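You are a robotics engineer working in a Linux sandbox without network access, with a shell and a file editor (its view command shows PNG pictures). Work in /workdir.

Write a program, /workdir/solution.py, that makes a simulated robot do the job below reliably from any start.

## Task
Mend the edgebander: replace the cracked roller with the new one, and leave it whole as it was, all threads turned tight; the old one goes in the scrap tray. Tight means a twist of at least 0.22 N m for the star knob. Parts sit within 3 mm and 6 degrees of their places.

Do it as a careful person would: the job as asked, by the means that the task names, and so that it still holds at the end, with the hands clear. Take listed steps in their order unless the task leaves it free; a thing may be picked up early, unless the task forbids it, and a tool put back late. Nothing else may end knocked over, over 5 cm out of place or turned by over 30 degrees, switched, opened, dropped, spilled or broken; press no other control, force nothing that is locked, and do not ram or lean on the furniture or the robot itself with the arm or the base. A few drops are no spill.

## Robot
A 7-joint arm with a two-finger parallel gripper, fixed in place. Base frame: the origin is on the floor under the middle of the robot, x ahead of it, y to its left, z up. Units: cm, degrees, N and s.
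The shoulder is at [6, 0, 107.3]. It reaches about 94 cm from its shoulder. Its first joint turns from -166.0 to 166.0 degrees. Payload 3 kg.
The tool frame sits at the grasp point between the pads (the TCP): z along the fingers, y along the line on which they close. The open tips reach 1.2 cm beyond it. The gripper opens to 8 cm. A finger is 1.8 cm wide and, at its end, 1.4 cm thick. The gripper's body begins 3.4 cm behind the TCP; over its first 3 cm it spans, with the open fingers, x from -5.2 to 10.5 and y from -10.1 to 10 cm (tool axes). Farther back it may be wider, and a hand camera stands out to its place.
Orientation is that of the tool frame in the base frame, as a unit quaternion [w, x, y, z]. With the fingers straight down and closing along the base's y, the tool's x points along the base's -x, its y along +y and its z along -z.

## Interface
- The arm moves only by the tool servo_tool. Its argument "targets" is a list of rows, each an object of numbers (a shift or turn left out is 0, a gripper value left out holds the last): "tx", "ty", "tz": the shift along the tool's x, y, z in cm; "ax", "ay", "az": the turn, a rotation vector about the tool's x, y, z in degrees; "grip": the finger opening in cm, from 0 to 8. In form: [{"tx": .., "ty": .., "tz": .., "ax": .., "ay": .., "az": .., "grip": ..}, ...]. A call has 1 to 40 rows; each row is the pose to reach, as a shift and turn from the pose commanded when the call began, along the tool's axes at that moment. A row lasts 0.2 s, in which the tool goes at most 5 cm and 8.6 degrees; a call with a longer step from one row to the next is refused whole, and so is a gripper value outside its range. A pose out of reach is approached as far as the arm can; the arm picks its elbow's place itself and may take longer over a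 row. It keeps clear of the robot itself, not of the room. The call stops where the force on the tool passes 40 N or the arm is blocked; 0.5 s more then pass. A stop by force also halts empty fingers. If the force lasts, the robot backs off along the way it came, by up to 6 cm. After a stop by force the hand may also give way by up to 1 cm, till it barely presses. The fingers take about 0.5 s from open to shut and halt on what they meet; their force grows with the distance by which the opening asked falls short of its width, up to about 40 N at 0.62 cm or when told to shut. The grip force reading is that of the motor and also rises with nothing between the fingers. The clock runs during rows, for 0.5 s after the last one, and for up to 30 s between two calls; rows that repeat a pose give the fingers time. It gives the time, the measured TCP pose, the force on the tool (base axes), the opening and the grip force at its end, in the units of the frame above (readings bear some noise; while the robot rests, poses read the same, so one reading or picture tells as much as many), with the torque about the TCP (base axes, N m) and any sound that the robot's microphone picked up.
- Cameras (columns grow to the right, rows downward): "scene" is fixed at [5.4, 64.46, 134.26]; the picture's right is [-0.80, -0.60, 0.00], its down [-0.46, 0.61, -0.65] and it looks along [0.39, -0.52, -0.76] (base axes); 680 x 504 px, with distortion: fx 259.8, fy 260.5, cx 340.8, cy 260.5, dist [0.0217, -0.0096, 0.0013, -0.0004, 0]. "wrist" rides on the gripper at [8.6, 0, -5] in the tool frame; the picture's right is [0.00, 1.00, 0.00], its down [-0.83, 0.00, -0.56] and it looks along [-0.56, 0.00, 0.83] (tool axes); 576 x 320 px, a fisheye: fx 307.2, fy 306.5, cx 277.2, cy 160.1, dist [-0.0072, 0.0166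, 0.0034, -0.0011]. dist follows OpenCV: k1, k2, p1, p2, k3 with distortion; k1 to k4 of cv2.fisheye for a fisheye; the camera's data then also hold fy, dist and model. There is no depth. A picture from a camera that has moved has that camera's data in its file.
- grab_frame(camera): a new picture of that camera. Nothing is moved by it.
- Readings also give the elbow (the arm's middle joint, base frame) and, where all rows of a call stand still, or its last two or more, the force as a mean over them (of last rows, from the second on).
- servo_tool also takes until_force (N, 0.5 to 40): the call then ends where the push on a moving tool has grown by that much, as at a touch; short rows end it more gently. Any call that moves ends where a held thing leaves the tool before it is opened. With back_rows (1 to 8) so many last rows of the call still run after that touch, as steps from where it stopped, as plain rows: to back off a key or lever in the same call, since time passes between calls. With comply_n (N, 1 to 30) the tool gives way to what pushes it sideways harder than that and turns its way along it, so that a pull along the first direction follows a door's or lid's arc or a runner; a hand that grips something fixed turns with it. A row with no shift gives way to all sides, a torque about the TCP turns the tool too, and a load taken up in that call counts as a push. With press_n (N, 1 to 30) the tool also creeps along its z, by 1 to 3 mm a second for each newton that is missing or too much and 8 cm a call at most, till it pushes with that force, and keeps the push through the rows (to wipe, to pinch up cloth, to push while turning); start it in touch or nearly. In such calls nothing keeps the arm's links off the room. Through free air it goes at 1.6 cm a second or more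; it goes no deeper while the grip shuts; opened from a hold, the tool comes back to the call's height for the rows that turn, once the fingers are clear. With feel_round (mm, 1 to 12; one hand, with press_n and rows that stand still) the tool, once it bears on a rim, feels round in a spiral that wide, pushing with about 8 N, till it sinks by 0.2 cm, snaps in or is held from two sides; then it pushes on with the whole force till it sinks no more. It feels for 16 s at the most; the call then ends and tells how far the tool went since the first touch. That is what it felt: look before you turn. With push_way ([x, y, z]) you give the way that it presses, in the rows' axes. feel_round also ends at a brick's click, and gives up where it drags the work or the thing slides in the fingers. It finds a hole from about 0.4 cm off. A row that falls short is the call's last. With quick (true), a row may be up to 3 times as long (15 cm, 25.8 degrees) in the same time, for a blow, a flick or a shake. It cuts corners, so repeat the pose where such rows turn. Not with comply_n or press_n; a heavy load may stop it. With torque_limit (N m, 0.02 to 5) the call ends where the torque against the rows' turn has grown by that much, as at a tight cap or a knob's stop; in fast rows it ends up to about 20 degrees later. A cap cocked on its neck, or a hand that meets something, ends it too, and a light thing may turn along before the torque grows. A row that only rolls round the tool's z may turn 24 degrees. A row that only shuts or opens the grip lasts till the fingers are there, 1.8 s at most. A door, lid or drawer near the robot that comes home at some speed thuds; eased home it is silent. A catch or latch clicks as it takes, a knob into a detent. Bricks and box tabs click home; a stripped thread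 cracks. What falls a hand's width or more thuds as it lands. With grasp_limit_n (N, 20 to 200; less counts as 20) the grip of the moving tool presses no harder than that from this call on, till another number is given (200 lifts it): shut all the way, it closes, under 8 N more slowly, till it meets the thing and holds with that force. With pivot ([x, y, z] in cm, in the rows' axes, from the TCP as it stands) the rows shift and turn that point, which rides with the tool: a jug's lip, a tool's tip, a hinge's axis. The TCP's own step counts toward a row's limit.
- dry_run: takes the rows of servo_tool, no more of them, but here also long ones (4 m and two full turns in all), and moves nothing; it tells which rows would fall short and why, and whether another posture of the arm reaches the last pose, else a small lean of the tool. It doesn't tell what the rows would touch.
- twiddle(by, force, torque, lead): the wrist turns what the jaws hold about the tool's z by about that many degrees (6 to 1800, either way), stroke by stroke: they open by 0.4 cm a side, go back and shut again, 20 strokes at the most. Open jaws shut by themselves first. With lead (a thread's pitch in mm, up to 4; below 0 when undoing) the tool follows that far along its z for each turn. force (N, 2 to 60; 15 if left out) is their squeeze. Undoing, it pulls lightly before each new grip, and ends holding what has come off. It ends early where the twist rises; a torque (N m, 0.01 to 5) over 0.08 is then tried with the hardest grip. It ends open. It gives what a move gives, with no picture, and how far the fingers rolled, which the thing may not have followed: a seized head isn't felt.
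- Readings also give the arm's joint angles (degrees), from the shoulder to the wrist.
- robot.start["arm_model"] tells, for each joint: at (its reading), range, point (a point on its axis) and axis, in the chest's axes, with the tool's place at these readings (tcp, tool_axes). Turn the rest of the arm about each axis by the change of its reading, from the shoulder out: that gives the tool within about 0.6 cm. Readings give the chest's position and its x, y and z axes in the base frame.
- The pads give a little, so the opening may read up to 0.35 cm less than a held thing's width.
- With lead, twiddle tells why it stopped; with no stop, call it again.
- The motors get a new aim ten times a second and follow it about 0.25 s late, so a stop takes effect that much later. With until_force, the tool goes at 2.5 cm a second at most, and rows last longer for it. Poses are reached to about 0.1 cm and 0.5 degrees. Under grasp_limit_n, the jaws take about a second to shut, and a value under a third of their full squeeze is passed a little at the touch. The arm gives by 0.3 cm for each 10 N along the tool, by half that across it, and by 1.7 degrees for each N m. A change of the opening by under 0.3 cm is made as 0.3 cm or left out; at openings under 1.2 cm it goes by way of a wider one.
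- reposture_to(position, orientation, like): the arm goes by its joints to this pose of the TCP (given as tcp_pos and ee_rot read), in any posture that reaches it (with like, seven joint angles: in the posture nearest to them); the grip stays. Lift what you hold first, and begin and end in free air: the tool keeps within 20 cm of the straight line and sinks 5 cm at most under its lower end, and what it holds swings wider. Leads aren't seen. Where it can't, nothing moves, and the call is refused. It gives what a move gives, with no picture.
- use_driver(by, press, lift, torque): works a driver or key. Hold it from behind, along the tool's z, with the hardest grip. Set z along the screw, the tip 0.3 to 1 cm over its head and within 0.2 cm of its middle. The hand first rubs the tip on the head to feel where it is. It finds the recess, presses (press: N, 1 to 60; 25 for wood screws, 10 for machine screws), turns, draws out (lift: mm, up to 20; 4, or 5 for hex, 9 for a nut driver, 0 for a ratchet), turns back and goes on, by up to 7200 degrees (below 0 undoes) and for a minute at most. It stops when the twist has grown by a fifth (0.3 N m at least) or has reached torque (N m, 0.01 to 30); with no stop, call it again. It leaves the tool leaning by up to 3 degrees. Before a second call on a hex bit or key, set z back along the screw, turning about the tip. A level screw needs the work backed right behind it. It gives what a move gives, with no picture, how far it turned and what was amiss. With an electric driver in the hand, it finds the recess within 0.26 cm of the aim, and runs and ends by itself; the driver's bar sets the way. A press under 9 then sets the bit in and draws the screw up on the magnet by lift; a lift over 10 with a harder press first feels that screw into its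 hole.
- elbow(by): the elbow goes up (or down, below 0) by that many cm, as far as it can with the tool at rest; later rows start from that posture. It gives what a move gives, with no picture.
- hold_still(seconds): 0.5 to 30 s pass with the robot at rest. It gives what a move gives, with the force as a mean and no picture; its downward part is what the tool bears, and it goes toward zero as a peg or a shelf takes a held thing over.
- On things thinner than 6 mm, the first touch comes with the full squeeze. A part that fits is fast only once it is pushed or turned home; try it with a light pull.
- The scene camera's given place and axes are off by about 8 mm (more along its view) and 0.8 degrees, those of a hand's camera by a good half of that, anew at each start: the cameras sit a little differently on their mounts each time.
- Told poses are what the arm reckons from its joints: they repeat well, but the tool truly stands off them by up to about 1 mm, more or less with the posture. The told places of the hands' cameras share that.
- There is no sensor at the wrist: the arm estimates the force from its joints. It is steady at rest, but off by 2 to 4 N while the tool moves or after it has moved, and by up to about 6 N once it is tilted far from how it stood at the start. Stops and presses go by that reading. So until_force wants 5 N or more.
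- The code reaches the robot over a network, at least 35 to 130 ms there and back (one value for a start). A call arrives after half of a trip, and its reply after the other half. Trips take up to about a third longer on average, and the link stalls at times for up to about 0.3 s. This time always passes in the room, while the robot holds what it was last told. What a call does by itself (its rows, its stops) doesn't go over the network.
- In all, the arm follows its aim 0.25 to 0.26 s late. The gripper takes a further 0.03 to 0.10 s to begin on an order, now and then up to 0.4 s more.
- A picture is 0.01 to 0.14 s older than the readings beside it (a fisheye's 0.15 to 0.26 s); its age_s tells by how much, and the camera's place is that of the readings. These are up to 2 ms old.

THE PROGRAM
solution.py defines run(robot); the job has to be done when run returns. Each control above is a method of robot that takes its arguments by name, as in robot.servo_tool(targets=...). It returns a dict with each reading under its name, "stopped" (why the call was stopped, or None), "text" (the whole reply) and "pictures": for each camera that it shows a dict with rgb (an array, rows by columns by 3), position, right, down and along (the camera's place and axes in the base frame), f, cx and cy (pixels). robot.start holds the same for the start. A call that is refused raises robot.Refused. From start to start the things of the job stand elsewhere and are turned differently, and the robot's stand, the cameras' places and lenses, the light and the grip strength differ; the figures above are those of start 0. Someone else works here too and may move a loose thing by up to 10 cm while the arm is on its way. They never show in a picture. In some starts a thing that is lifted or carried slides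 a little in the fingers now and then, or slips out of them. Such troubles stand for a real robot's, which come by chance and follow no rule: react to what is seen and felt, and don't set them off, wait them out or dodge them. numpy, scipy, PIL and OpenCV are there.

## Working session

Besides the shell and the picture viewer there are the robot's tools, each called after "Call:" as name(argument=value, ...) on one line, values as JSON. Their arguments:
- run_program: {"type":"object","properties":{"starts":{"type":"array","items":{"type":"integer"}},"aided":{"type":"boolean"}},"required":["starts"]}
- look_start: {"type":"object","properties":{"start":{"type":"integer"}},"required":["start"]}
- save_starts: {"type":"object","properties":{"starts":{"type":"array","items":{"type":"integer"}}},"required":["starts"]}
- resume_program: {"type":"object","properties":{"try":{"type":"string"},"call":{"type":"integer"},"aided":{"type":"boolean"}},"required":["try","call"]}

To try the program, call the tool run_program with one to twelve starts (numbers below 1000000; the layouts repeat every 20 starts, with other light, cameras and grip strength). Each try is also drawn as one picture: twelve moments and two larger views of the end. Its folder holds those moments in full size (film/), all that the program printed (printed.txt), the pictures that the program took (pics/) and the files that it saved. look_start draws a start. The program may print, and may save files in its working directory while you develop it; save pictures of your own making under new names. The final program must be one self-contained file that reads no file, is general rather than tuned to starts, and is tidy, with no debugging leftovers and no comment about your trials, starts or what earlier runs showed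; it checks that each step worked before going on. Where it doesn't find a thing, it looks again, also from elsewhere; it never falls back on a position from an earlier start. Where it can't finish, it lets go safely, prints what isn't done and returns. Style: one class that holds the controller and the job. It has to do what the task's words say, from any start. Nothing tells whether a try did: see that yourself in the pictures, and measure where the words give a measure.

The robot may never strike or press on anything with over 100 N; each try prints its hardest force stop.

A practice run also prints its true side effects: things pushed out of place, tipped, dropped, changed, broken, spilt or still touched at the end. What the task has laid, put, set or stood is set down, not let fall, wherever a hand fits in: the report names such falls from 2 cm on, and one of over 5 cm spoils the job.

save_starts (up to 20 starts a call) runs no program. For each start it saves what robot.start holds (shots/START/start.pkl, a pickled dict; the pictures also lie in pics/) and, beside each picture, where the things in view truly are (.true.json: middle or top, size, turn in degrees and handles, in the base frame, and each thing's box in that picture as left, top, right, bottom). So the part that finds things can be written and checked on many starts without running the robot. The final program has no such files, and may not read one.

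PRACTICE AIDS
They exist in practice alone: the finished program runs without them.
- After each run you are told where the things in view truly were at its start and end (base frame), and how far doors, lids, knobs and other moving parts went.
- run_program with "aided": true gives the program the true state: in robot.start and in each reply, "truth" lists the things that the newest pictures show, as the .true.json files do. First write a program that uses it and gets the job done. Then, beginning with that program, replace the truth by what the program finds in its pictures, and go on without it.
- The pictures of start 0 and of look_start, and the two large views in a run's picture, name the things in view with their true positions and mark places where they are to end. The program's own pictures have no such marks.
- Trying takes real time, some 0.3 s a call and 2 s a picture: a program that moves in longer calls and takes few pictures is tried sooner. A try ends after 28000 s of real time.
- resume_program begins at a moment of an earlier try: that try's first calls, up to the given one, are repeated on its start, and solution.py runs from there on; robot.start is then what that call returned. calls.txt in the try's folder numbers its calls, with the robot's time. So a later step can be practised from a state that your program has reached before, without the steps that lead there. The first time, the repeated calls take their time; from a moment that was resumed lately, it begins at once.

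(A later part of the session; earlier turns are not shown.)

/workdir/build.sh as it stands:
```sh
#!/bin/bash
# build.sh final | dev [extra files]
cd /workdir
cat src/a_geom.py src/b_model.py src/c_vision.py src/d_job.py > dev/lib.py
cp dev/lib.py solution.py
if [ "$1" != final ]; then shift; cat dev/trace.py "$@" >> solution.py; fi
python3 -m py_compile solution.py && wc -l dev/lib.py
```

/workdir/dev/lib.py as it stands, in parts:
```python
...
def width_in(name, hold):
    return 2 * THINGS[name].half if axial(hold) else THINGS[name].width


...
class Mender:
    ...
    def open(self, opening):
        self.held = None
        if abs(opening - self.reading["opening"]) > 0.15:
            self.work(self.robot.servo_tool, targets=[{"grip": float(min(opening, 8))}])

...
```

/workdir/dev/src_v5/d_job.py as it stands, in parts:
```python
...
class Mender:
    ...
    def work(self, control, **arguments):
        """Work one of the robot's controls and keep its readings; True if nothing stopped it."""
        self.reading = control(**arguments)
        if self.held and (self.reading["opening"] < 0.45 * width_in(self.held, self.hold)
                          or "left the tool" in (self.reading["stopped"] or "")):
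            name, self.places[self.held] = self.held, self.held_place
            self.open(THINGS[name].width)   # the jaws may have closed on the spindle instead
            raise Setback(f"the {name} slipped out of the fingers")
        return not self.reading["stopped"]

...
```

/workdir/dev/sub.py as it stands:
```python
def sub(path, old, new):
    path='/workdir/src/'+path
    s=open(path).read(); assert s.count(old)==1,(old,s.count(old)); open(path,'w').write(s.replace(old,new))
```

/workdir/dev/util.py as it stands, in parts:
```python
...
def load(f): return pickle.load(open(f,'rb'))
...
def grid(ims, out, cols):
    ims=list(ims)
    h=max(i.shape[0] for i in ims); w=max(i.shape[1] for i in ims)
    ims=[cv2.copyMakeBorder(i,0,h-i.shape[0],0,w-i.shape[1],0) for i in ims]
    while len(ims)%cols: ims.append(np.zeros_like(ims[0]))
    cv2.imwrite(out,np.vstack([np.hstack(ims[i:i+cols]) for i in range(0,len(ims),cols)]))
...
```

```bash
cd /workdir/runs; ls 054_start249/pics | grep png | tail -4; ls 054_start259/pics | grep png | wc -l; python3 - <<'E'
import glob,json,cv2,numpy as np,sys
sys.path.insert(0,'/workdir/dev')
from util import grid
fs=sorted(glob.glob('054_start249/pics/*_wrist.png'))[-3:-2]
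gs=sorted(glob.glob('054_start259/pics/*_wrist.png'))
for g in gs:
    j=json.load(open(g[:-4]+'.json')); print(g.split('/')[-1][:3],np.round(j['position'],1),end='; ')
cv2.imwrite('/workdir/dev/a.png',cv2.imread(fs[0]))
E
echo; awk '$2>370 && $2<560' 054_start259/calls.txt | awk '{printf "%s:%s:%s ", $1,$2,substr($4,1,4)}'
```

```text
229_wrist.png
250_wrist.png
253_wrist.png
254_wrist.png
80
000 [ 27.9  31.9 110.2]; 004 [ 30.5  28.9 106.6]; 008 [ 32.9  31.  101.4]; 011 [28.  34.6 94.5]; 014 [43.2 29.7 94.5]; 017 [36.4 26.2 94.5]; 019 [31.5 41.6 94.5]; 023 [32.9 31.1 93.5]; 034 [  9.8  39.7 105.5]; 038 [13.  35.8 92.5]; 041 [ 7.4 41.6 92.6]; 045 [  9.9  39.6 105.6]; 049 [17.8 49.3 92.5]; 052 [12.  55.1 92.5]; 056 [32.6 31.1 96.5]; 061 [36.3 28.9 94.7]; 064 [36.3 28.9 91.7]; 090 [34.7 20.  92.5]; 094 [34.1 32.9 94.7]; 096 [34.1 32.9 94.7]; 100 [34.2 32.8 93.2]; 102 [34.2 32.8 90.1]; 119 [25.1 29.7 92.6]; 121 [14.6 52.1 92.6]; 123 [32.5 31.  92.7]; 124 [32.5 31.  92.7]; 128 [32.3 31.1 91. ]; 130 [32.4 31.1 88. ]; 144 [14.7 52.1 86.6]; 151 [14.6 52.1 92.6]; 152 [14.6 52.1 92.6]; 154 [10.2 38.7 92.6]; 155 [10.2 38.7 92.6]; 159 [10.  38.8 88.3]; 162 [10.  38.7 85.2]; 178 [17.4 37.4 92.5]; 180 [20.3 34.5 92.7]; 182 [14.6 40.1 92.6]; 184 [12.9 36.  92.6]; 186 [ 7.3 41.6 92.7]; 188 [10.1 38.7 92.6]; 192 [10.2 38.8 88.4]; 194 [10.  38.7 85.2]; 201 [32.4 31.1 93.6]; 212 [32.4 31.1 92.6]; 214 [25.2 29.6 92.6]; 215 [25.2 29.6 92.6]; 220 [23.4 32.2 88.4]; 222 [23.4 32.1 85.4]; 234 [34.1 32.8 98.6]; 236 [37.1 30.  98.7]; 238 [31.3 35.6 98.7]; 241 [33.7 31.8 92.6]; 243 [28.  37.4 92.6]; 245 [30.8 34.6 92.6]; 247 [33.7 31.8 92.6]; 249 [27.9 37.5 92.6]; 255 [34.6 34.6 90.6]; 257 [34.5 34.6 87.6]; 275 [30.9 23.8 92.6]; 277 [33.7 21.1 92.6]; 279 [28.1 26.7 92.7]; 284 [29.  21.4 88.5]; 286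 [28.9 21.5 85.4]; 304 [25.2 29.5 92.6]; 310 [23.4 32.  88.4]; 312 [23.5 32.  85.5]; 321 [34.2 32.9 91.5]; 330 [34.1 32.8 94.7]; 333 [34.8 20.  92.7]; 337 [34.8 20.  89. ]; 339 [34.8 20.  86. ]; 348 [32.4 31.  92.1]; 368 [32.5 31.1 96.5]; 371 [14.8 52.1 92.6]; 372 [14.8 52.1 92.6]; 
128:370.3:serv 129:370.4:grab 130:370.7:grab 131:372.9:serv 132:373.0:grab 133:373.2:grab 134:373.4:dry_ 135:374.2:serv 136:376.7:serv 137:376.8:grab 138:379.1:serv 139:379.2:grab 140:381.9:serv 141:382.9:serv 142:385.0:serv 143:386.1:serv 144:387.4:serv 145:387.7:dry_ 146:389.3:serv 147:391.3:serv 148:395.3:serv 149:397.9:serv 150:398.9:serv 151:400.3:serv 152:403.9:serv 153:404.9:serv 154:405.0:grab 155:406.2:serv 156:406.4:grab 157:407.8:serv 158:407.9:grab 159:410.2:serv 160:410.4:grab 161:411.8:serv 162:411.9:grab 163:414.2:serv 164:414.3:grab 165:414.5:dry_ 166:415.5:serv 167:418.0:serv 168:418.1:grab 169:420.4:serv 170:420.5:grab 171:423.2:serv 172:425.2:serv 173:426.4:serv 174:431.1:serv 175:435.3:serv 176:435.4:grab 177:437.0:serv 178:438.0:serv 179:439.0:serv 180:442.9:serv 181:449.6:serv 182:450.7:serv 183:452.1:serv 184:454.5:serv 185:455.9:serv 186:456.0:grab 187:457.5:serv 188:457.6:grab 189:457.9:grab 190:458.1:dry_ 191:459.1:serv 192:460.7:serv 193:463.2:serv 194:463.2:grab 195:465.4:serv 196:465.4:grab 197:468.2:serv 198:469.2:serv 199:471.0:serv 200:472.4:serv 201:476.3:serv 202:478.1:serv 203:479.1:serv 204:480.7:serv 205:482.3:serv 206:483.5:serv 207:483.6:grab 208:484.9:serv 209:485.0:grab 210:486.4:serv 211:486.5:grab 212:490.5:serv 213:492.3:serv 214:492.4:grab 215:493.9:serv 216:494.0:grab 217:497.0:serv 218:497.1:grab 219:498.5:serv 220:498.6:grab 221:500.0:serv 222:500.1:grab 223:502.1:dry_ 224:503.6:serv 225:505.4:serv 226:506.9:serv 227:507.0:grab 228:509.4:serv 229:509.5:grab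 230:512.2:serv 231:513.2:serv 232:514.2:serv 233:515.3:serv 234:517.0:serv 235:518.2:serv 236:518.6:dry_ 237:522.7:serv 238:525.5:serv 239:529.1:serv 240:532.1:serv 241:533.1:serv 242:534.6:serv 243:537.2:serv 244:538.4:serv 245:540.2:serv 246:540.2:grab 247:541.6:serv 248:541.7:grab 249:543.2:serv 250:543.2:grab 251:545.2:dry_ 252:546.2:serv 253:547.4:serv 254:549.9:serv 255:550.0:grab 256:552.3:serv 257:552.4:grab 258:555.1:serv 259:556.1:serv 260:557.1:serv 261:558.1:serv 262:559.9:serv 
```

View /workdir/dev/a.png

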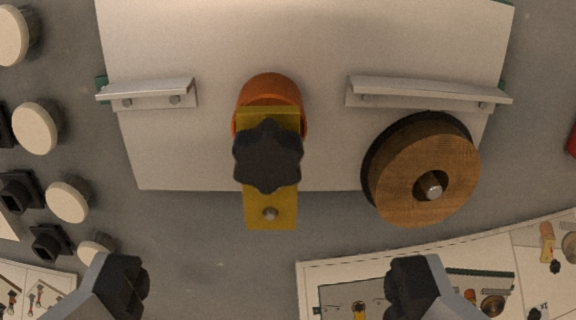

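```bash
cd /workdir && ./build.sh dev
```

```text
1187 dev/lib.py
```

Call:
run_program(starts=[257,259], aided=true)

```text
start 257: the program ran to its end; ended at 692 s after 229 calls; force stops 0; side effects: none; picture: runs/055_start257/film.png
truly, at the start (base frame, cm): roller middle [16.9, 44.4, 76.1], turned -51.0 degrees; bridge bar middle [43.9, 35.4, 81.6], turned -45.0 degrees; star knob middle [42.1, 33.7, 83.2], turned -45.0 degrees; cracked roller middle [42.1, 33.7, 78.9], turned -45.0 degrees; scrap top [14.1, 62.2, 74.4], turned -45.0 degrees; scrap tray middle [14.1, 62.2, 75.4], turned -45.0 degrees
truly, at the end (base frame, cm): roller middle [42.1, 33.6, 78.9], turned -51.0 degrees; bridge bar middle [43.9, 35.4, 81.6], turned -45.0 degrees; star knob middle [42.1, 33.7, 83.2], turned 129.0 degrees; cracked roller middle [14.2, 62.3, 76.5], turned -45.0 degrees; scrap top [14.1, 62.3, 74.4], turned -45.0 degrees; scrap tray middle [14.1, 62.3, 75.4], turned -45.0 degrees; edgebander leaflet middle [49.8, 71.5, 87.3], turned -36.0 degrees
The edgebander is mended.

start 259: the program ran to its end; ended at 703 s after 251 calls; force stops 0; side effects: none; picture: runs/055_start259/film.png
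truly, at the start (base frame, cm): roller middle [16.3, 44.8, 76.1], turned -88.0 degrees; bridge bar middle [40.4, 39.0, 81.6], turned -45.0 degrees; star knob middle [38.6, 37.2, 83.2], turned -45.0 degrees; cracked roller middle [38.6, 37.2, 78.9], turned -45.0 degrees; scrap top [20.9, 58.3, 74.4], turned -172.0 degrees; screw foot middle [48.3, 17.5, 75.6], turned -45.0 degrees; screw foot middle [54.3, 23.5, 75.6], turned -45.0 degrees; screw foot middle [60.3, 29.5, 75.6], turned -45.0 degrees; leg socket middle [54.2, 11.5, 75.7], turned -51.0 degrees; leg socket middle [60.2, 17.5, 75.7], turned -47.0 degrees; screw foot middle [66.3, 35.5, 75.6], turned -45.0 degrees; leg socket middle [66.3, 23.5, 75.7], turned -43.0 degrees; scrap tray middle [20.9, 58.3, 75.4], turned -172.0 degrees; edgebander leaflet middle [44.8, 69.3, 87.3], turned -37.0 degrees
truly, at the end (base frame, cm): roller middle [38.6, 37.2, 78.9], turned -87.0 degrees; bridge bar middle [40.3, 39.0, 81.6], turned -45.0 degrees; star knob middle [38.6, 37.2, 83.2], turned 134.0 degrees; cracked roller middle [20.9, 58.3, 76.5], turned -45.0 degrees; scrap top [20.9, 58.3, 74.4], turned -172.0 degrees; scrap tray middle [20.9, 58.3, 75.4], turned -172.0 degrees; edgebander leaflet middle [44.8, 69.3, 87.3], turned -37.0 degrees
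Setback in the step 'fit the bridge bar': the bridge bar slipped out of the fingers.
The edgebander is mended.
```

```bash
cd /workdir/runs; for d in $(ls | tail -2); do echo == $d; grep -n "passed its limit" -B7 -A16 $d/log.txt | cut -c1-210; done
```

```text
== 055_start257
== 055_start259
```

```bash
cd /workdir && cat > solution.py <<'E'
def run(robot):
    print(robot.start["text"][:1100])
E
```

```text
(no output)
```

Call:
resume_program(try="054_start259", call=144, aided=true)

```text
start 259: the program ran to its end; ended at 387 s after 0 calls; force stops 1, the hardest at 40 N; side effects: none; picture: runs/056_start259/film.png
truly, at the start (base frame, cm): roller middle [16.3, 44.8, 76.1], turned -88.0 degrees; bridge bar middle [40.4, 39.0, 81.6], turned -45.0 degrees; star knob middle [38.6, 37.2, 83.2], turned -45.0 degrees; cracked roller middle [38.6, 37.2, 78.9], turned -45.0 degrees; scrap top [20.9, 58.3, 74.4], turned -172.0 degrees; screw foot middle [48.3, 17.5, 75.6], turned -45.0 degrees; screw foot middle [54.3, 23.5, 75.6], turned -45.0 degrees; screw foot middle [60.3, 29.5, 75.6], turned -45.0 degrees; leg socket middle [54.2, 11.5, 75.7], turned -51.0 degrees; leg socket middle [60.2, 17.5, 75.7], turned -47.0 degrees; screw foot middle [66.3, 35.5, 75.6], turned -45.0 degrees; leg socket middle [66.3, 23.5, 75.7], turned -43.0 degrees; scrap tray middle [20.9, 58.3, 75.4], turned -172.0 degrees; edgebander leaflet middle [44.8, 69.3, 87.3], turned -37.0 degrees
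truly, at the end (base frame, cm): roller middle [16.3, 44.8, 76.1], turned -90.0 degrees; bridge bar middle [31.4, 35.7, 76.9], turned -66.0 degrees; star knob middle [40.9, 26.0, 77.5], turned 105.0 degrees; cracked roller middle [20.8, 58.3, 76.5], turned -45.0 degrees; scrap top [20.9, 58.3, 74.4], turned -172.0 degrees; scrap tray middle [20.9, 58.3, 75.4], turned -172.0 degrees; edgebander leaflet middle [44.8, 69.3, 87.3], turned -37.0 degrees; screw foot middle [48.3, 17.5, 75.6], turned -45.0 degrees; screw foot middle [54.3, 23.5, 75.6], turned -45.0 degrees
time_s: 387.4
tcp_pos: [16.25, 44.77, 79.45]
ee_rot: [0.002, -0.38, 0.925, 0.001]
ft_force: [1.4, 1.6, 2.0]
ft_torque: [-0.36, -0.07, 0.01]
opening: 3.42
finger_force: 0.1
joint angles: [39.1, 23.6, 32.1, 142.2, -36.1, 21.1, 58.5]
elbow: [18.01, 15.4, 133.5]
joints allow a turn about the tool's z of: [130.0, -290.0]
chest position: [0.0, 0.01, 107.28]
chest axes: [[1.0, 0.0, 0.0], [0.0, 1.0, 0.0], [0.0, 0.0, 1.0]]
stops so far: 1, the hardest at 40 N
stopped in row 3: the force on the tool passed its limit at 40 N (the readings are from after the stop); the commanded pose is now the measured one
```

```bash
cd /workdir && cp dev/final_v5.py solution.py; cd runs; python3 - <<'E'
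import glob,json,cv2,numpy as np,sys
sys.path.insert(0,'/workdir/dev')
from util import grid
grid([cv2.imread(f'054_start259/pics/{n}_wrist.png') for n in ('155','159','162','178','188','192')],'/workdir/dev/a.png',3)
E
```

```text
(no output)
```

View /workdir/dev/a.png

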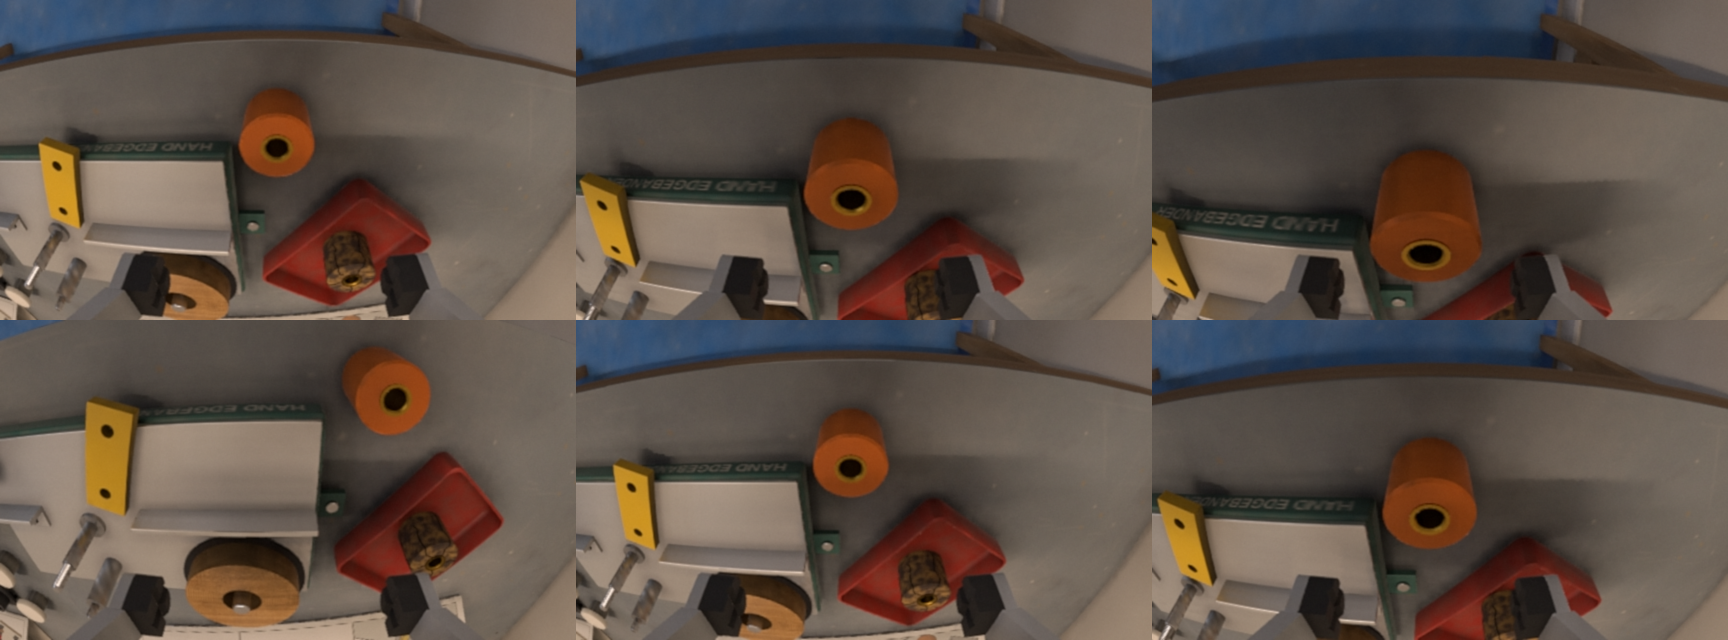

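```bash
cd /workdir/dev && python3 - <<'E'
from sub import sub
sub('d_job.py','''        if self.held and (self.reading["opening"] < 0.45 * width_in(self.held, self.hold)
                          or "left the tool" in (self.reading["stopped"] or "")):''','''        if self.held and (self.reading["opening"] < 0.45 * width_in(self.held, self.hold)
                          or self.reading["finger_force"] < 2 or "left the tool" in (self.reading["stopped"] or "")):''')
E
cd /workdir; awk '{printf "%s:%s:%s ", $1,int($2),substr($4,1,2)}' runs/054_start257/calls.txt; cat > solution.py <<'E'
def run(robot):
    print([l for l in robot.start["text"].split("\n") if l.startswith(("stop", "tcp", "open", "finger", "ft_f"))])
E
```

```text
1:0:gr 2:3:se 3:4:se 4:4:gr 5:6:se 6:8:se 7:8:gr 8:9:se 9:11:se 10:11:gr 11:15:se 12:15:gr 13:19:se 14:19:gr 15:23:se 16:23:gr 17:27:se 18:28:se 19:28:gr 20:31:se 21:33:se 22:41:se 23:43:se 24:44:se 25:51:se 26:52:se 27:55:se 28:55:gr 29:55:gr 30:56:se 31:59:se 32:59:gr 33:61:se 34:61:gr 35:66:se 36:67:se 37:67:gr 38:67:gr 39:70:se 40:73:se 41:73:gr 42:74:se 43:75:gr 44:77:se 45:81:se 46:81:gr 47:82:dr 48:83:se 49:85:se 50:86:se 51:86:gr 52:88:se 53:89:gr 54:91:se 55:93:se 56:95:se 57:133:tw 58:135:se 59:208:tw 60:215:se 61:273:tw 62:274:se 63:276:se 64:276:dr 65:277:se 66:283:se 67:288:se 68:292:se 69:295:se 70:296:se 71:297:se 72:300:se 73:302:se 74:302:gr 75:303:se 76:305:se 77:305:gr 78:305:dr 79:305:gr 80:306:dr 81:307:se 82:308:se 83:308:gr 84:310:se 85:310:gr 86:313:se 87:315:se 88:317:se 89:317:dr 90:319:se 91:321:se 92:325:se 93:328:se 94:329:se 95:330:se 96:334:se 97:335:se 98:336:se 99:336:gr 100:340:se 101:340:gr 102:344:se 103:345:gr 104:345:gr 105:345:dr 106:346:se 107:348:se 108:348:gr 109:350:se 110:350:gr 111:353:se 112:354:se 113:355:se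 114:356:se 115:358:se 116:361:se 117:363:se 118:368:se 119:372:se 120:373:se 121:375:se 122:376:se 123:376:gr 124:378:se 125:381:se 126:382:se 127:383:se 128:387:se 129:388:se 130:388:gr 131:388:gr 132:391:se 133:391:gr 134:391:gr 135:391:dr 136:392:se 137:395:se 138:395:gr 139:398:se 140:399:se 141:399:gr 142:400:se 143:400:gr 144:402:se 145:402:gr 146:405:se 147:405:gr 148:407:se 149:407:gr 150:410:se 151:410:gr 152:410:dr 153:411:se 154:414:se 155:414:gr 156:416:se 157:416:gr 158:419:se 159:421:se 160:422:se 161:427:se 162:432:se 163:432:gr 164:433:se 165:437:se 166:440:se 167:445:se 168:446:se 169:448:se 170:450:se 171:451:se 172:452:gr 173:453:se 174:453:gr 175:453:gr 176:454:dr 177:455:se 178:457:se 179:459:se 180:459:gr 181:461:se 182:461:gr 183:464:se 184:465:se 185:466:se 186:468:se 187:469:se 188:473:se 189:475:se 190:476:gr 191:477:se 192:478:se 193:479:se 194:483:se 195:486:se 196:487:se 197:488:se 198:491:se 199:492:se 200:492:gr 201:494:se 202:495:se 203:496:gr 204:496:dr 205:497:se 206:499:se 207:499:gr 208:501:se 209:502:gr 210:504:se 211:505:se 212:507:se 213:508:se 214:512:se 215:515:se 216:515:gr 217:517:se 218:518:se 219:519:se 220:521:se 221:523:se 222:552:tw 223:554:se 224:555:se 225:556:se 226:558:se 227:622:tw 228:624:se 229:693:tw 230:697:se 231:698:se 232:700:se 233:700:gr 234:704:se 235:706:se 236:706:gr 237:706:gr 238:708:se 
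```

Call:
resume_program(try="054_start257", call=161)

```text
start 257: the program ran to its end; ended at 428 s after 0 calls; force stops 1, the hardest at 40 N; side effects: eb roller is still touched; picture: runs/057_start257/film.png
truly, at the start (base frame, cm): roller middle [16.9, 44.4, 76.1], turned -51.0 degrees; bridge bar middle [43.9, 35.4, 81.6], turned -45.0 degrees; star knob middle [42.1, 33.7, 83.2], turned -45.0 degrees; cracked roller middle [42.1, 33.7, 78.9], turned -45.0 degrees; scrap top [14.1, 62.2, 74.4], turned -45.0 degrees; scrap tray middle [14.1, 62.2, 75.4], turned -45.0 degrees
truly, at the end (base frame, cm): roller middle [18.8, 39.7, 87.0], turned -62.0 degrees; bridge bar middle [35.0, 32.1, 76.9], turned -65.0 degrees; star knob middle [44.5, 22.6, 77.5], turned 165.0 degrees; cracked roller middle [14.2, 62.2, 76.5], turned -45.0 degrees; scrap top [14.1, 62.2, 74.4], turned -45.0 degrees; scrap tray middle [14.1, 62.2, 75.4], turned -45.0 degrees; screw foot middle [51.8, 13.9, 75.6], turned -45.0 degrees; edgebander leaflet middle [49.8, 71.5, 87.3], turned -36.0 degrees
['tcp_pos: [18.84, 39.72, 88.46]', 'ft_force: [-0.2, 0.8, 0.3]', 'opening: 4.1', 'finger_force: 35.2', 'stops so far: 1, the hardest at 40 N']
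```

Call:
resume_program(try="054_start257", call=157)

```text
start 257: the program ran to its end; ended at 416 s after 0 calls; force stops 1, the hardest at 40 N; side effects: none; picture: runs/058_start257/film.png
truly, at the start (base frame, cm): roller middle [16.9, 44.4, 76.1], turned -51.0 degrees; bridge bar middle [43.9, 35.4, 81.6], turned -45.0 degrees; star knob middle [42.1, 33.7, 83.2], turned -45.0 degrees; cracked roller middle [42.1, 33.7, 78.9], turned -45.0 degrees; scrap top [14.1, 62.2, 74.4], turned -45.0 degrees; scrap tray middle [14.1, 62.2, 75.4], turned -45.0 degrees
truly, at the end (base frame, cm): roller middle [18.8, 39.7, 76.1], turned -62.0 degrees; bridge bar middle [35.0, 32.1, 76.9], turned -65.0 degrees; star knob middle [44.5, 22.6, 77.5], turned 165.0 degrees; cracked roller middle [14.2, 62.2, 76.5], turned -45.0 degrees; scrap top [14.1, 62.2, 74.4], turned -45.0 degrees; scrap tray middle [14.1, 62.2, 75.4], turned -45.0 degrees; screw foot middle [51.8, 13.9, 75.6], turned -45.0 degrees; edgebander leaflet middle [49.8, 71.5, 87.3], turned -36.0 degrees; screw foot middle [57.8, 19.9, 75.6], turned -45.0 degrees
[]
```

Call:
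resume_program(try="054_start257", call=87)

```text
start 257: the program ran to its end; ended at 315 s after 0 calls; force stops 1, the hardest at 40 N; side effects: eb bridge is still touched; picture: runs/059_start257/film.png
truly, at the start (base frame, cm): roller middle [16.9, 44.4, 76.1], turned -51.0 degrees; bridge bar middle [43.9, 35.4, 81.6], turned -45.0 degrees; star knob middle [42.1, 33.7, 83.2], turned -45.0 degrees; cracked roller middle [42.1, 33.7, 78.9], turned -45.0 degrees; scrap top [14.1, 62.2, 74.4], turned -45.0 degrees; scrap tray middle [14.1, 62.2, 75.4], turned -45.0 degrees
truly, at the end (base frame, cm): roller middle [16.9, 44.4, 76.1], turned -51.0 degrees; bridge bar middle [43.9, 35.4, 81.6], turned -45.0 degrees; star knob middle [44.5, 22.6, 77.5], turned 165.0 degrees; cracked roller middle [42.1, 33.7, 78.9], turned -45.0 degrees; scrap top [14.1, 62.2, 74.4], turned -45.0 degrees; screw foot middle [57.8, 19.9, 75.6], turned -45.0 degrees; screw foot middle [63.9, 26.0, 75.6], turned -45.0 degrees; screw foot middle [51.8, 13.9, 75.6], turned -45.0 degrees; screw foot middle [69.9, 32.0, 75.6], turned -45.0 degrees; leg socket middle [63.8, 14.0, 75.7], turned -47.0 degrees; leg socket middle [69.8, 20.0, 75.7], turned -43.0 degrees; leg socket middle [75.8, 26.0, 75.7], turned -39.0 degrees; edgebander leaflet middle [49.8, 71.5, 87.3], turned -36.0 degrees; scrap tray middle [14.1, 62.2, 75.4], turned -45.0 degrees
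['tcp_pos: [43.97, 35.46, 82.49]', 'ft_force: [-0.6, 1.7, 1.0]', 'opening: 3.12', 'finger_force: 34.3', 'stops so far: 1, the hardest at 40 N']
```

Call:
resume_program(try="054_start257", call=56)

```text
start 257: the program ran to its end; ended at 95 s after 0 calls; force stops 0; side effects: eb knob is still touched; picture: runs/060_start257/film.png
truly, at the start (base frame, cm): roller middle [16.9, 44.4, 76.1], turned -51.0 degrees; bridge bar middle [43.9, 35.4, 81.6], turned -45.0 degrees; star knob middle [42.1, 33.7, 83.2], turned -45.0 degrees; cracked roller middle [42.1, 33.7, 78.9], turned -45.0 degrees; scrap top [14.1, 62.2, 74.4], turned -45.0 degrees; scrap tray middle [14.1, 62.2, 75.4], turned -45.0 degrees
truly, at the end (base frame, cm): roller middle [16.9, 44.4, 76.1], turned -51.0 degrees; bridge bar middle [43.9, 35.4, 81.6], turned -45.0 degrees; star knob middle [42.1, 33.7, 83.2], turned -45.0 degrees; cracked roller middle [42.1, 33.7, 78.9], turned -45.0 degrees; scrap top [14.1, 62.2, 74.4], turned -45.0 degrees; screw foot middle [57.8, 19.9, 75.6], turned -45.0 degrees; screw foot middle [51.8, 13.9, 75.6], turned -45.0 degrees; screw foot middle [63.9, 26.0, 75.6], turned -45.0 degrees; screw foot middle [69.9, 32.0, 75.6], turned -45.0 degrees; leg socket middle [63.8, 14.0, 75.7], turned -47.0 degrees; leg socket middle [57.8, 8.0, 75.7], turned -51.0 degrees; leg socket middle [69.8, 20.0, 75.7], turned -43.0 degrees; leg socket middle [75.8, 26.0, 75.7], turned -39.0 degrees; edgebander leaflet middle [49.8, 71.5, 87.3], turned -36.0 degrees; scrap tray middle [14.1, 62.2, 75.4], turned -45.0 degrees
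['tcp_pos: [42.23, 33.69, 84.14]', 'ft_force: [0.2, 1.8, 0.8]', 'opening: 3.04', 'finger_force: 34.4']
```

Call:
resume_program(try="054_start257", call=60)

```text
start 257: the program ran to its end; ended at 215 s after 0 calls; force stops 1, the hardest at 40 N; side effects: eb knob is still touched; picture: runs/061_start257/film.png
truly, at the start (base frame, cm): roller middle [16.9, 44.4, 76.1], turned -51.0 degrees; bridge bar middle [43.9, 35.4, 81.6], turned -45.0 degrees; star knob middle [42.1, 33.7, 83.2], turned -45.0 degrees; cracked roller middle [42.1, 33.7, 78.9], turned -45.0 degrees; scrap top [14.1, 62.2, 74.4], turned -45.0 degrees; scrap tray middle [14.1, 62.2, 75.4], turned -45.0 degrees
truly, at the end (base frame, cm): roller middle [16.9, 44.4, 76.1], turned -51.0 degrees; bridge bar middle [43.9, 35.4, 81.6], turned -45.0 degrees; star knob middle [42.1, 33.7, 83.8], turned 36.0 degrees; cracked roller middle [42.1, 33.7, 78.9], turned -45.0 degrees; scrap top [14.1, 62.2, 74.4], turned -45.0 degrees; screw foot middle [57.8, 19.9, 75.6], turned -45.0 degrees; screw foot middle [63.9, 26.0, 75.6], turned -45.0 degrees; screw foot middle [69.9, 32.0, 75.6], turned -45.0 degrees; leg socket middle [63.8, 14.0, 75.7], turned -47.0 degrees; leg socket middle [69.8, 20.0, 75.7], turned -43.0 degrees; leg socket middle [75.8, 26.0, 75.7], turned -39.0 degrees; edgebander leaflet middle [49.8, 71.5, 87.3], turned -36.0 degrees; scrap tray middle [14.1, 62.2, 75.4], turned -45.0 degrees
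['tcp_pos: [42.13, 33.64, 84.82]', 'ft_force: [-0.4, 0.7, -0.8]', 'opening: 3.04', 'finger_force: 34.3', 'stops so far: 1, the hardest at 40 N']
```

```bash
cd /workdir; cat > solution.py <<'E'
def run(robot):
    print(robot.start["text"])
E
```

```text
(no output)
```

Call:
resume_program(try="054_start257", call=59)

```text
start 257: the program ran to its end; ended at 209 s after 0 calls; force stops 1, the hardest at 40 N; side effects: none; picture: runs/062_start257/film.png
truly, at the start (base frame, cm): roller middle [16.9, 44.4, 76.1], turned -51.0 degrees; bridge bar middle [43.9, 35.4, 81.6], turned -45.0 degrees; star knob middle [42.1, 33.7, 83.2], turned -45.0 degrees; cracked roller middle [42.1, 33.7, 78.9], turned -45.0 degrees; scrap top [14.1, 62.2, 74.4], turned -45.0 degrees; scrap tray middle [14.1, 62.2, 75.4], turned -45.0 degrees
truly, at the end (base frame, cm): roller middle [16.9, 44.4, 76.1], turned -51.0 degrees; bridge bar middle [43.9, 35.4, 81.6], turned -45.0 degrees; star knob middle [42.1, 33.7, 83.8], turned 36.0 degrees; cracked roller middle [42.1, 33.7, 78.9], turned -45.0 degrees; scrap top [14.1, 62.2, 74.4], turned -45.0 degrees; screw foot middle [57.8, 19.9, 75.6], turned -45.0 degrees; screw foot middle [51.8, 13.9, 75.6], turned -45.0 degrees; screw foot middle [63.9, 26.0, 75.6], turned -45.0 degrees; screw foot middle [69.9, 32.0, 75.6], turned -45.0 degrees; leg socket middle [63.8, 14.0, 75.7], turned -47.0 degrees; leg socket middle [57.8, 8.0, 75.7], turned -51.0 degrees; leg socket middle [69.8, 20.0, 75.7], turned -43.0 degrees; leg socket middle [75.8, 26.0, 75.7], turned -39.0 degrees; edgebander leaflet middle [49.8, 71.5, 87.3], turned -36.0 degrees; scrap tray middle [14.1, 62.2, 75.4], turned -45.0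 degrees
time_s: 208.9
tcp_pos: [42.12, 33.64, 84.82]
ee_rot: [0.005, 0.666, 0.746, 0.004]
ft_force: [-0.4, 0.7, -0.8]
mean force: [-0.39, 0.69, -0.88]
ft_torque: [-0.13, -0.06, -0.04]
opening: 4.64
finger_force: 0.0
joint angles: [-19.0, 28.5, 58.2, 136.2, -44.6, 35.9, -202.2]
elbow: [26.1, 0.49, 133.01]
chest position: [-0.0, -0.0, 107.31]
chest axes: [[1.0, 0.0, 0.0], [0.0, 1.0, 0.0], [0.0, 0.0, 1.0]]
stops so far: 1, the hardest at 40 N
fingers rolled: -900.0
strokes: 6
```

```bash
cd /workdir && ./build.sh final && awk 'length>120' solution.py; md5sum solution.py; cp solution.py dev/final_v6.py; mkdir -p dev/src_v6 && cp src/*.py dev/src_v6/
```

```text
1187 dev/lib.py
34a77e9f520357d86dad89d1c77162dc  solution.py
```

Call:
run_program(starts=[260,261,262,263,264,265,266,267,268,269,270,271])

```text
start 260: the program ran to its end; ended at 669 s after 228 calls; force stops 0; side effects: none; picture: runs/063_start260/film.png
truly, at the start (base frame, cm): roller middle [14.7, 56.3, 76.1], turned -36.0 degrees; bridge bar middle [40.4, 46.0, 81.6], turned -45.0 degrees; star knob middle [38.6, 44.3, 83.2], turned -45.0 degrees; cracked roller middle [38.6, 44.3, 78.9], turned -45.0 degrees; scrap top [21.0, 65.1, 74.4], turned 125.0 degrees; scrap tray middle [21.0, 65.1, 75.4], turned 125.0 degrees
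truly, at the end (base frame, cm): roller middle [38.6, 44.3, 78.9], turned -35.0 degrees; bridge bar middle [40.4, 46.0, 81.6], turned -45.0 degrees; star knob middle [38.6, 44.3, 83.2], turned 134.0 degrees; cracked roller middle [21.2, 65.1, 76.5], turned -45.0 degrees; scrap top [21.0, 65.1, 74.4], turned 125.0 degrees; scrap tray middle [21.0, 65.1, 75.4], turned 125.0 degrees; edgebander leaflet middle [48.4, 73.8, 87.3], turned -27.0 degrees
The edgebander is mended.

start 261: the program ran to its end; ended at 686 s after 235 calls; force stops 0; side effects: none; picture: runs/063_start261/film.png
truly, at the start (base frame, cm): roller middle [12.5, 42.8, 76.1], turned -105.0 degrees; bridge bar middle [36.8, 35.4, 81.6], turned -45.0 degrees; star knob middle [35.1, 33.7, 83.2], turned -45.0 degrees; cracked roller middle [35.1, 33.7, 78.9], turned -45.0 degrees; scrap top [7.1, 62.2, 74.4], turned -45.0 degrees; screw foot middle [44.8, 13.9, 75.6], turned -45.0 degrees; screw foot middle [50.8, 19.9, 75.6], turned -45.0 degrees; leg socket middle [50.7, 8.0, 75.7], turned -51.0 degrees; leg socket middle [56.7, 14.0, 75.7], turned -47.0 degrees; screw foot middle [56.8, 26.0, 75.6], turned -45.0 degrees; leg socket middle [62.7, 20.0, 75.7], turned -43.0 degrees
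truly, at the end (base frame, cm): roller middle [35.1, 33.7, 78.9], turned -90.0 degrees; bridge bar middle [36.8, 35.4, 81.6], turned -45.0 degrees; star knob middle [35.1, 33.7, 83.2], turned 132.0 degrees; cracked roller middle [7.2, 62.2, 76.5], turned -45.0 degrees; scrap top [7.1, 62.2, 74.4], turned -45.0 degrees; scrap tray middle [7.1, 62.2, 75.4], turned -45.0 degrees; edgebander leaflet middle [37.1, 76.5, 87.3], turned -35.0 degrees
The edgebander is mended.

start 262: the program ran to its end; ended at 717 s after 264 calls; force stops 0; side effects: none; picture: runs/063_start262/film.png
truly, at the start (base frame, cm): roller middle [26.0, 51.9, 76.1], turned 153.0 degrees; bridge bar middle [47.4, 39.0, 81.6], turned -45.0 degrees; star knob middle [45.7, 37.2, 83.2], turned -45.0 degrees; cracked roller middle [45.7, 37.2, 78.9], turned -45.0 degrees; scrap top [17.7, 65.8, 74.4], turned -45.0 degrees; scrap tray middle [17.7, 65.8, 75.4], turned -45.0 degrees
truly, at the end (base frame, cm): roller middle [45.7, 37.2, 78.9], turned 153.0 degrees; bridge bar middle [47.4, 38.9, 81.6], turned -45.0 degrees; star knob middle [45.7, 37.2, 83.2], turned 107.0 degrees; cracked roller middle [17.8, 65.8, 76.5], turned -45.0 degrees; scrap top [17.7, 65.8, 74.4], turned -45.0 degrees; scrap tray middle [17.7, 65.8, 75.4], turned -45.0 degrees; edgebander leaflet middle [59.2, 61.2, 87.3], turned -56.0 degrees
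Setback in the step 'screw the star knob tight': the star knob is no longer where it was.
The edgebander is mended.

start 263: the program ran to its end; ended at 725 s after 263 calls; force stops 0; side effects: none; picture: runs/063_start263/film.png
truly, at the start (base frame, cm): roller middle [14.6, 43.4, 76.1], turned -104.0 degrees; bridge bar middle [40.4, 39.0, 81.6], turned -45.0 degrees; star knob middle [38.6, 37.2, 83.2], turned -45.0 degrees; cracked roller middle [38.6, 37.2, 78.9], turned -45.0 degrees; scrap top [12.7, 56.7, 74.4], turned -124.0 degrees; scrap tray middle [12.7, 56.7, 75.4], turned -124.0 degrees
truly, at the end (base frame, cm): roller middle [38.6, 37.2, 78.9], turned -104.0 degrees; bridge bar middle [40.4, 38.9, 81.6], turned -45.0 degrees; star knob middle [38.6, 37.2, 83.2], turned 48.0 degrees; cracked roller middle [12.8, 56.7, 76.5], turned -46.0 degrees; scrap top [12.7, 56.7, 74.4], turned -124.0 degrees; scrap tray middle [12.7, 56.7, 75.4], turned -124.0 degrees; edgebander leaflet middle [46.2, 68.6, 87.3], turned -43.0 degrees
Setback in the step 'screw the star knob tight': the star knob is no longer where it was.
The edgebander is mended.

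start 264: the program ran to its end; ended at 751 s after 273 calls; force stops 0; side effects: none; picture: runs/063_start264/film.png
truly, at the start (base frame, cm): roller middle [53.2, -29.0, 76.1], turned 127.0 degrees; bridge bar middle [35.4, -43.9, 81.6], turned -135.0 degrees; star knob middle [33.7, -42.1, 83.2], turned -135.0 degrees; cracked roller middle [33.7, -42.1, 78.9], turned -135.0 degrees; scrap top [62.2, -14.1, 74.4], turned -135.0 degrees; scrap tray middle [62.2, -14.1, 75.4], turned -135.0 degrees
truly, at the end (base frame, cm): roller middle [33.7, -42.1, 78.9], turned 127.0 degrees; bridge bar middle [35.4, -43.9, 81.6], turned 45.0 degrees; star knob middle [33.7, -42.1, 83.2], turned -16.0 degrees; cracked roller middle [62.2, -14.1, 76.5], turned -136.0 degrees; scrap top [62.2, -14.1, 74.4], turned -135.0 degrees; scrap tray middle [62.2, -14.1, 75.4], turned -135.0 degrees; edgebander leaflet middle [73.8, -46.5, 87.3], turned -116.0 degrees
Setback in the step 'take off the bridge bar': the bridge bar slipped out of the fingers.
The edgebander is mended.

start 265: the program ran to its end; ended at 685 s after 234 calls; force stops 0; side effects: none; picture: runs/063_start265/film.png
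truly, at the start (base frame, cm): roller middle [24.3, 54.0, 76.1], turned -152.0 degrees; bridge bar middle [47.4, 46.1, 81.6], turned -45.0 degrees; star knob middle [45.7, 44.3, 83.2], turned -45.0 degrees; cracked roller middle [45.7, 44.3, 78.9], turned -45.0 degrees; scrap top [15.9, 63.4, 74.4], turned 171.0 degrees; scrap tray middle [15.9, 63.4, 75.4], turned 171.0 degrees
truly, at the end (base frame, cm): roller middle [45.6, 44.3, 78.9], turned -121.0 degrees; bridge bar middle [47.4, 46.0, 81.6], turned -45.0 degrees; star knob middle [45.7, 44.3, 83.2], turned 133.0 degrees; cracked roller middle [15.9, 63.5, 76.5], turned -45.0 degrees; scrap top [15.9, 63.4, 74.4], turned 171.0 degrees; scrap tray middle [15.9, 63.4, 75.4], turned 171.0 degrees
The edgebander is mended.

start 266: the program ran to its end; ended at 675 s after 225 calls; force stops 0; side effects: none; picture: runs/063_start266/film.png
truly, at the start (base frame, cm): roller middle [23.1, 58.7, 76.1], turned -168.0 degrees; bridge bar middle [43.9, 42.5, 81.6], turned -45.0 degrees; star knob middle [42.1, 40.7, 83.2], turned -45.0 degrees; cracked roller middle [42.1, 40.7, 78.9], turned -45.0 degrees; scrap top [14.1, 69.3, 74.4], turned -45.0 degrees; screw foot middle [51.8, 21.0, 75.6], turned -45.0 degrees; screw foot middle [57.8, 27.0, 75.6], turned -45.0 degrees; leg socket middle [57.8, 15.1, 75.7], turned -51.0 degrees; leg socket middle [63.8, 21.1, 75.7], turned -47.0 degrees; screw foot middle [63.8, 33.0, 75.6], turned -45.0 degrees
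truly, at the end (base frame, cm): roller middle [42.1, 40.7, 78.9], turned -168.0 degrees; bridge bar middle [43.9, 42.5, 81.6], turned -45.0 degrees; star knob middle [42.1, 40.7, 83.2], turned 71.0 degrees; cracked roller middle [14.2, 69.3, 76.5], turned -45.0 degrees; scrap top [14.1, 69.3, 74.4], turned -45.0 degrees; scrap tray middle [14.1, 69.3, 75.4], turned -45.0 degrees; edgebander leaflet middle [36.8, 76.4, 87.3], turned -50.0 degrees
The edgebander is mended.

start 267: the program ran to its end; ended at 981 s after 405 calls; force stops 0; side effects: none; picture: runs/063_start267/film.png
truly, at the start (base frame, cm): roller middle [29.4, 49.7, 76.1], turned -14.0 degrees; bridge bar middle [51.0, 35.4, 81.6], turned -45.0 degrees; star knob middle [49.2, 33.7, 83.2], turned -45.0 degrees; cracked roller middle [49.2, 33.7, 78.9], turned -45.0 degrees; scrap top [21.2, 62.2, 74.4], turned -45.0 degrees; scrap tray middle [21.2, 62.2, 75.4], turned -45.0 degrees
truly, at the end (base frame, cm): roller middle [49.2, 33.6, 78.9], turned 17.0 degrees; bridge bar middle [51.0, 35.4, 81.6], turned 135.0 degrees; star knob middle [49.2, 33.7, 83.2], turned 50.0 degrees; cracked roller middle [21.2, 62.2, 76.5], turned -45.0 degrees; scrap top [21.2, 62.2, 74.4], turned -45.0 degrees; scrap tray middle [21.2, 62.2, 75.4], turned -45.0 degrees; edgebander leaflet middle [55.5, 59.0, 87.3], turned -43.0 degrees
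Setback in the step 'fit the bridge bar': the bridge bar slipped out of the fingers.
Setback in the step 'fit the bridge bar': the bridge bar lay too close to something.
Setback in the step 'fit the bridge bar': the bridge bar lay too close to something.
Setback in the step 'fit the bridge bar': the bridge bar lay too close to something.
Setback in the step 'fit the bridge bar': the fingers missed the bridge bar.
Setback in the step 'screw the star knob tight': the star knob is no longer where it was.
The edgebander is mended.

start 268: the program ran to its end; ended at 682 s after 227 calls; force stops 0; side effects: none; picture: runs/063_start268/film.png
truly, at the start (base frame, cm): roller middle [60.2, 17.1, 76.1], turned 44.0 degrees; bridge bar middle [66.1, -11.0, 81.6], turned -90.0 degrees; star knob middle [63.6, -11.0, 83.2], turned -90.0 degrees; cracked roller middle [63.6, -11.0, 78.9], turned -90.0 degrees; scrap top [64.0, 29.0, 74.4], turned -90.0 degrees; scrap tray middle [64.0, 29.0, 75.4], turned -90.0 degrees
truly, at the end (base frame, cm): roller middle [63.6, -11.0, 78.9], turned 45.0 degrees; bridge bar middle [66.1, -11.0, 81.6], turned -90.0 degrees; star knob middle [63.6, -11.0, 83.2], turned 86.0 degrees; cracked roller middle [64.1, 29.0, 76.5], turned -90.0 degrees; scrap top [64.0, 29.0, 74.4], turned -90.0 degrees; scrap tray middle [64.0, 29.0, 75.4], turned -90.0 degrees; edgebander leaflet middle [97.8, 19.1, 87.3], turned -84.0 degrees
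The edgebander is mended.

start 269: the program ran to its end; ended at 681 s after 230 calls; force stops 0; side effects: none; picture: runs/063_start269/film.png
truly, at the start (base frame, cm): roller middle [39.7, 58.5, 76.1], turned -85.0 degrees; bridge bar middle [54.5, 39.0, 81.6], turned -45.0 degrees; star knob middle [52.8, 37.2, 83.2], turned -45.0 degrees; cracked roller middle [52.8, 37.2, 78.9], turned -45.0 degrees; scrap top [24.7, 65.8, 74.4], turned -45.0 degrees; screw foot middle [62.4, 17.5, 75.6], turned -45.0 degrees; leg socket middle [68.4, 11.5, 75.7], turned -51.0 degrees; screw foot middle [68.4, 23.5, 75.6], turned -45.0 degrees; leg socket middle [74.4, 17.5, 75.7], turned -47.0 degrees
truly, at the end (base frame, cm): roller middle [52.8, 37.2, 78.9], turned -85.0 degrees; bridge bar middle [54.5, 39.0, 81.6], turned -45.0 degrees; star knob middle [52.7, 37.2, 83.2], turned 134.0 degrees; cracked roller middle [24.7, 65.8, 76.5], turned -46.0 degrees; scrap top [24.8, 65.8, 74.4], turned -45.0 degrees; scrap tray middle [24.8, 65.8, 75.4], turned -45.0 degrees; edgebander leaflet middle [54.6, 73.6, 87.3], turned -38.0 degrees
The edgebander is mended.

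start 270: the program ran to its end; ended at 683 s after 230 calls; force stops 0; side effects: none; picture: runs/063_start270/film.png
truly, at the start (base frame, cm): roller middle [39.7, 67.9, 76.1], turned -3.0 degrees; bridge bar middle [47.4, 46.0, 81.6], turned -45.0 degrees; star knob middle [45.7, 44.3, 83.2], turned -45.0 degrees; cracked roller middle [45.7, 44.3, 78.9], turned -45.0 degrees; scrap top [17.7, 72.8, 74.4], turned -45.0 degrees; scrap tray middle [17.7, 72.8, 75.4], turned -45.0 degrees
truly, at the end (base frame, cm): roller middle [45.6, 44.3, 78.9], turned -3.0 degrees; bridge bar middle [47.4, 46.1, 81.6], turned -45.0 degrees; star knob middle [45.7, 44.3, 83.2], turned 132.0 degrees; cracked roller middle [17.6, 72.9, 76.5], turned -45.0 degrees; scrap top [17.7, 72.8, 74.4], turned -45.0 degrees; scrap tray middle [17.7, 72.8, 75.4], turned -45.0 degrees; edgebander leaflet middle [58.5, 77.2, 87.3], turned -32.0 degrees
The edgebander is mended.

start 271: the program ran to its end; ended at 689 s after 224 calls; force stops 0; side effects: none; picture: runs/063_start271/film.png
truly, at the start (base frame, cm): roller middle [-0.5, 56.4, 76.1], turned 128.0 degrees; bridge bar middle [33.3, 39.0, 81.6], turned -45.0 degrees; star knob middle [31.5, 37.2, 83.2], turned -45.0 degrees; cracked roller middle [31.5, 37.2, 78.9], turned -45.0 degrees; scrap top [3.5, 65.8, 74.4], turned -45.0 degrees; scrap tray middle [3.5, 65.8, 75.4], turned -45.0 degrees
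truly, at the end (base frame, cm): roller middle [31.5, 37.2, 78.9], turned 128.0 degrees; bridge bar middle [33.3, 39.0, 81.6], turned -45.0 degrees; star knob middle [31.5, 37.2, 83.2], turned 134.0 degrees; cracked roller middle [3.4, 65.8, 76.5], turned -46.0 degrees; scrap top [3.5, 65.8, 74.4], turned -45.0 degrees; scrap tray middle [3.5, 65.8, 75.4], turned -45.0 degrees; edgebander leaflet middle [41.2, 70.5, 87.3], turned -62.0 degrees
The edgebander is mended.
```

```bash
cd /workdir/runs; for r in 021 022 027 030 054 063; do grep -H "slipped" ${r}_*/printed.txt | sed "s#/printed.txt:Setback in the step##; s/ out of the fingers.//"; done; python3 - <<'E'
import glob,json,cv2,numpy as np,sys
sys.path.insert(0,'/workdir/dev')
from util import grid
ims=[]
for s in (264,267):
    fs=sorted(glob.glob(f'063_start{s}/pics/*_wrist.png'))
    for f in (fs[7],fs[-3]):
        im=cv2.imread(f); ims.append(cv2.resize(im[40:280,170:390],None,fx=2,fy=2,interpolation=cv2.INTER_CUBIC))
grid(ims,'/workdir/dev/a.png',4)
E
```

```text
021_start201 'fit the new roller': the new roller slipped
022_start212 'put the cracked roller in the scrap tray': the cracked roller slipped
027_start233 'take off the bridge bar': the bridge bar slipped
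030_start238 'put the cracked roller in the scrap tray': the cracked roller slipped
030_start238 'fit the bridge bar': the bridge bar slipped
030_start240 'take off the bridge bar': the bridge bar slipped
030_start240 'fit the new roller': the new roller slipped
030_start244 'fit the bridge bar': the bridge bar slipped
030_start244 'fit the bridge bar': the bridge bar slipped
054_start254 'take off the bridge bar': the bridge bar slipped
054_start255 'take off the bridge bar': the bridge bar slipped
054_start256 'take off the bridge bar': the bridge bar slipped
054_start259 'fit the bridge bar': the bridge bar slipped
063_start264 'take off the bridge bar': the bridge bar slipped
063_start267 'fit the bridge bar': the bridge bar slipped
```

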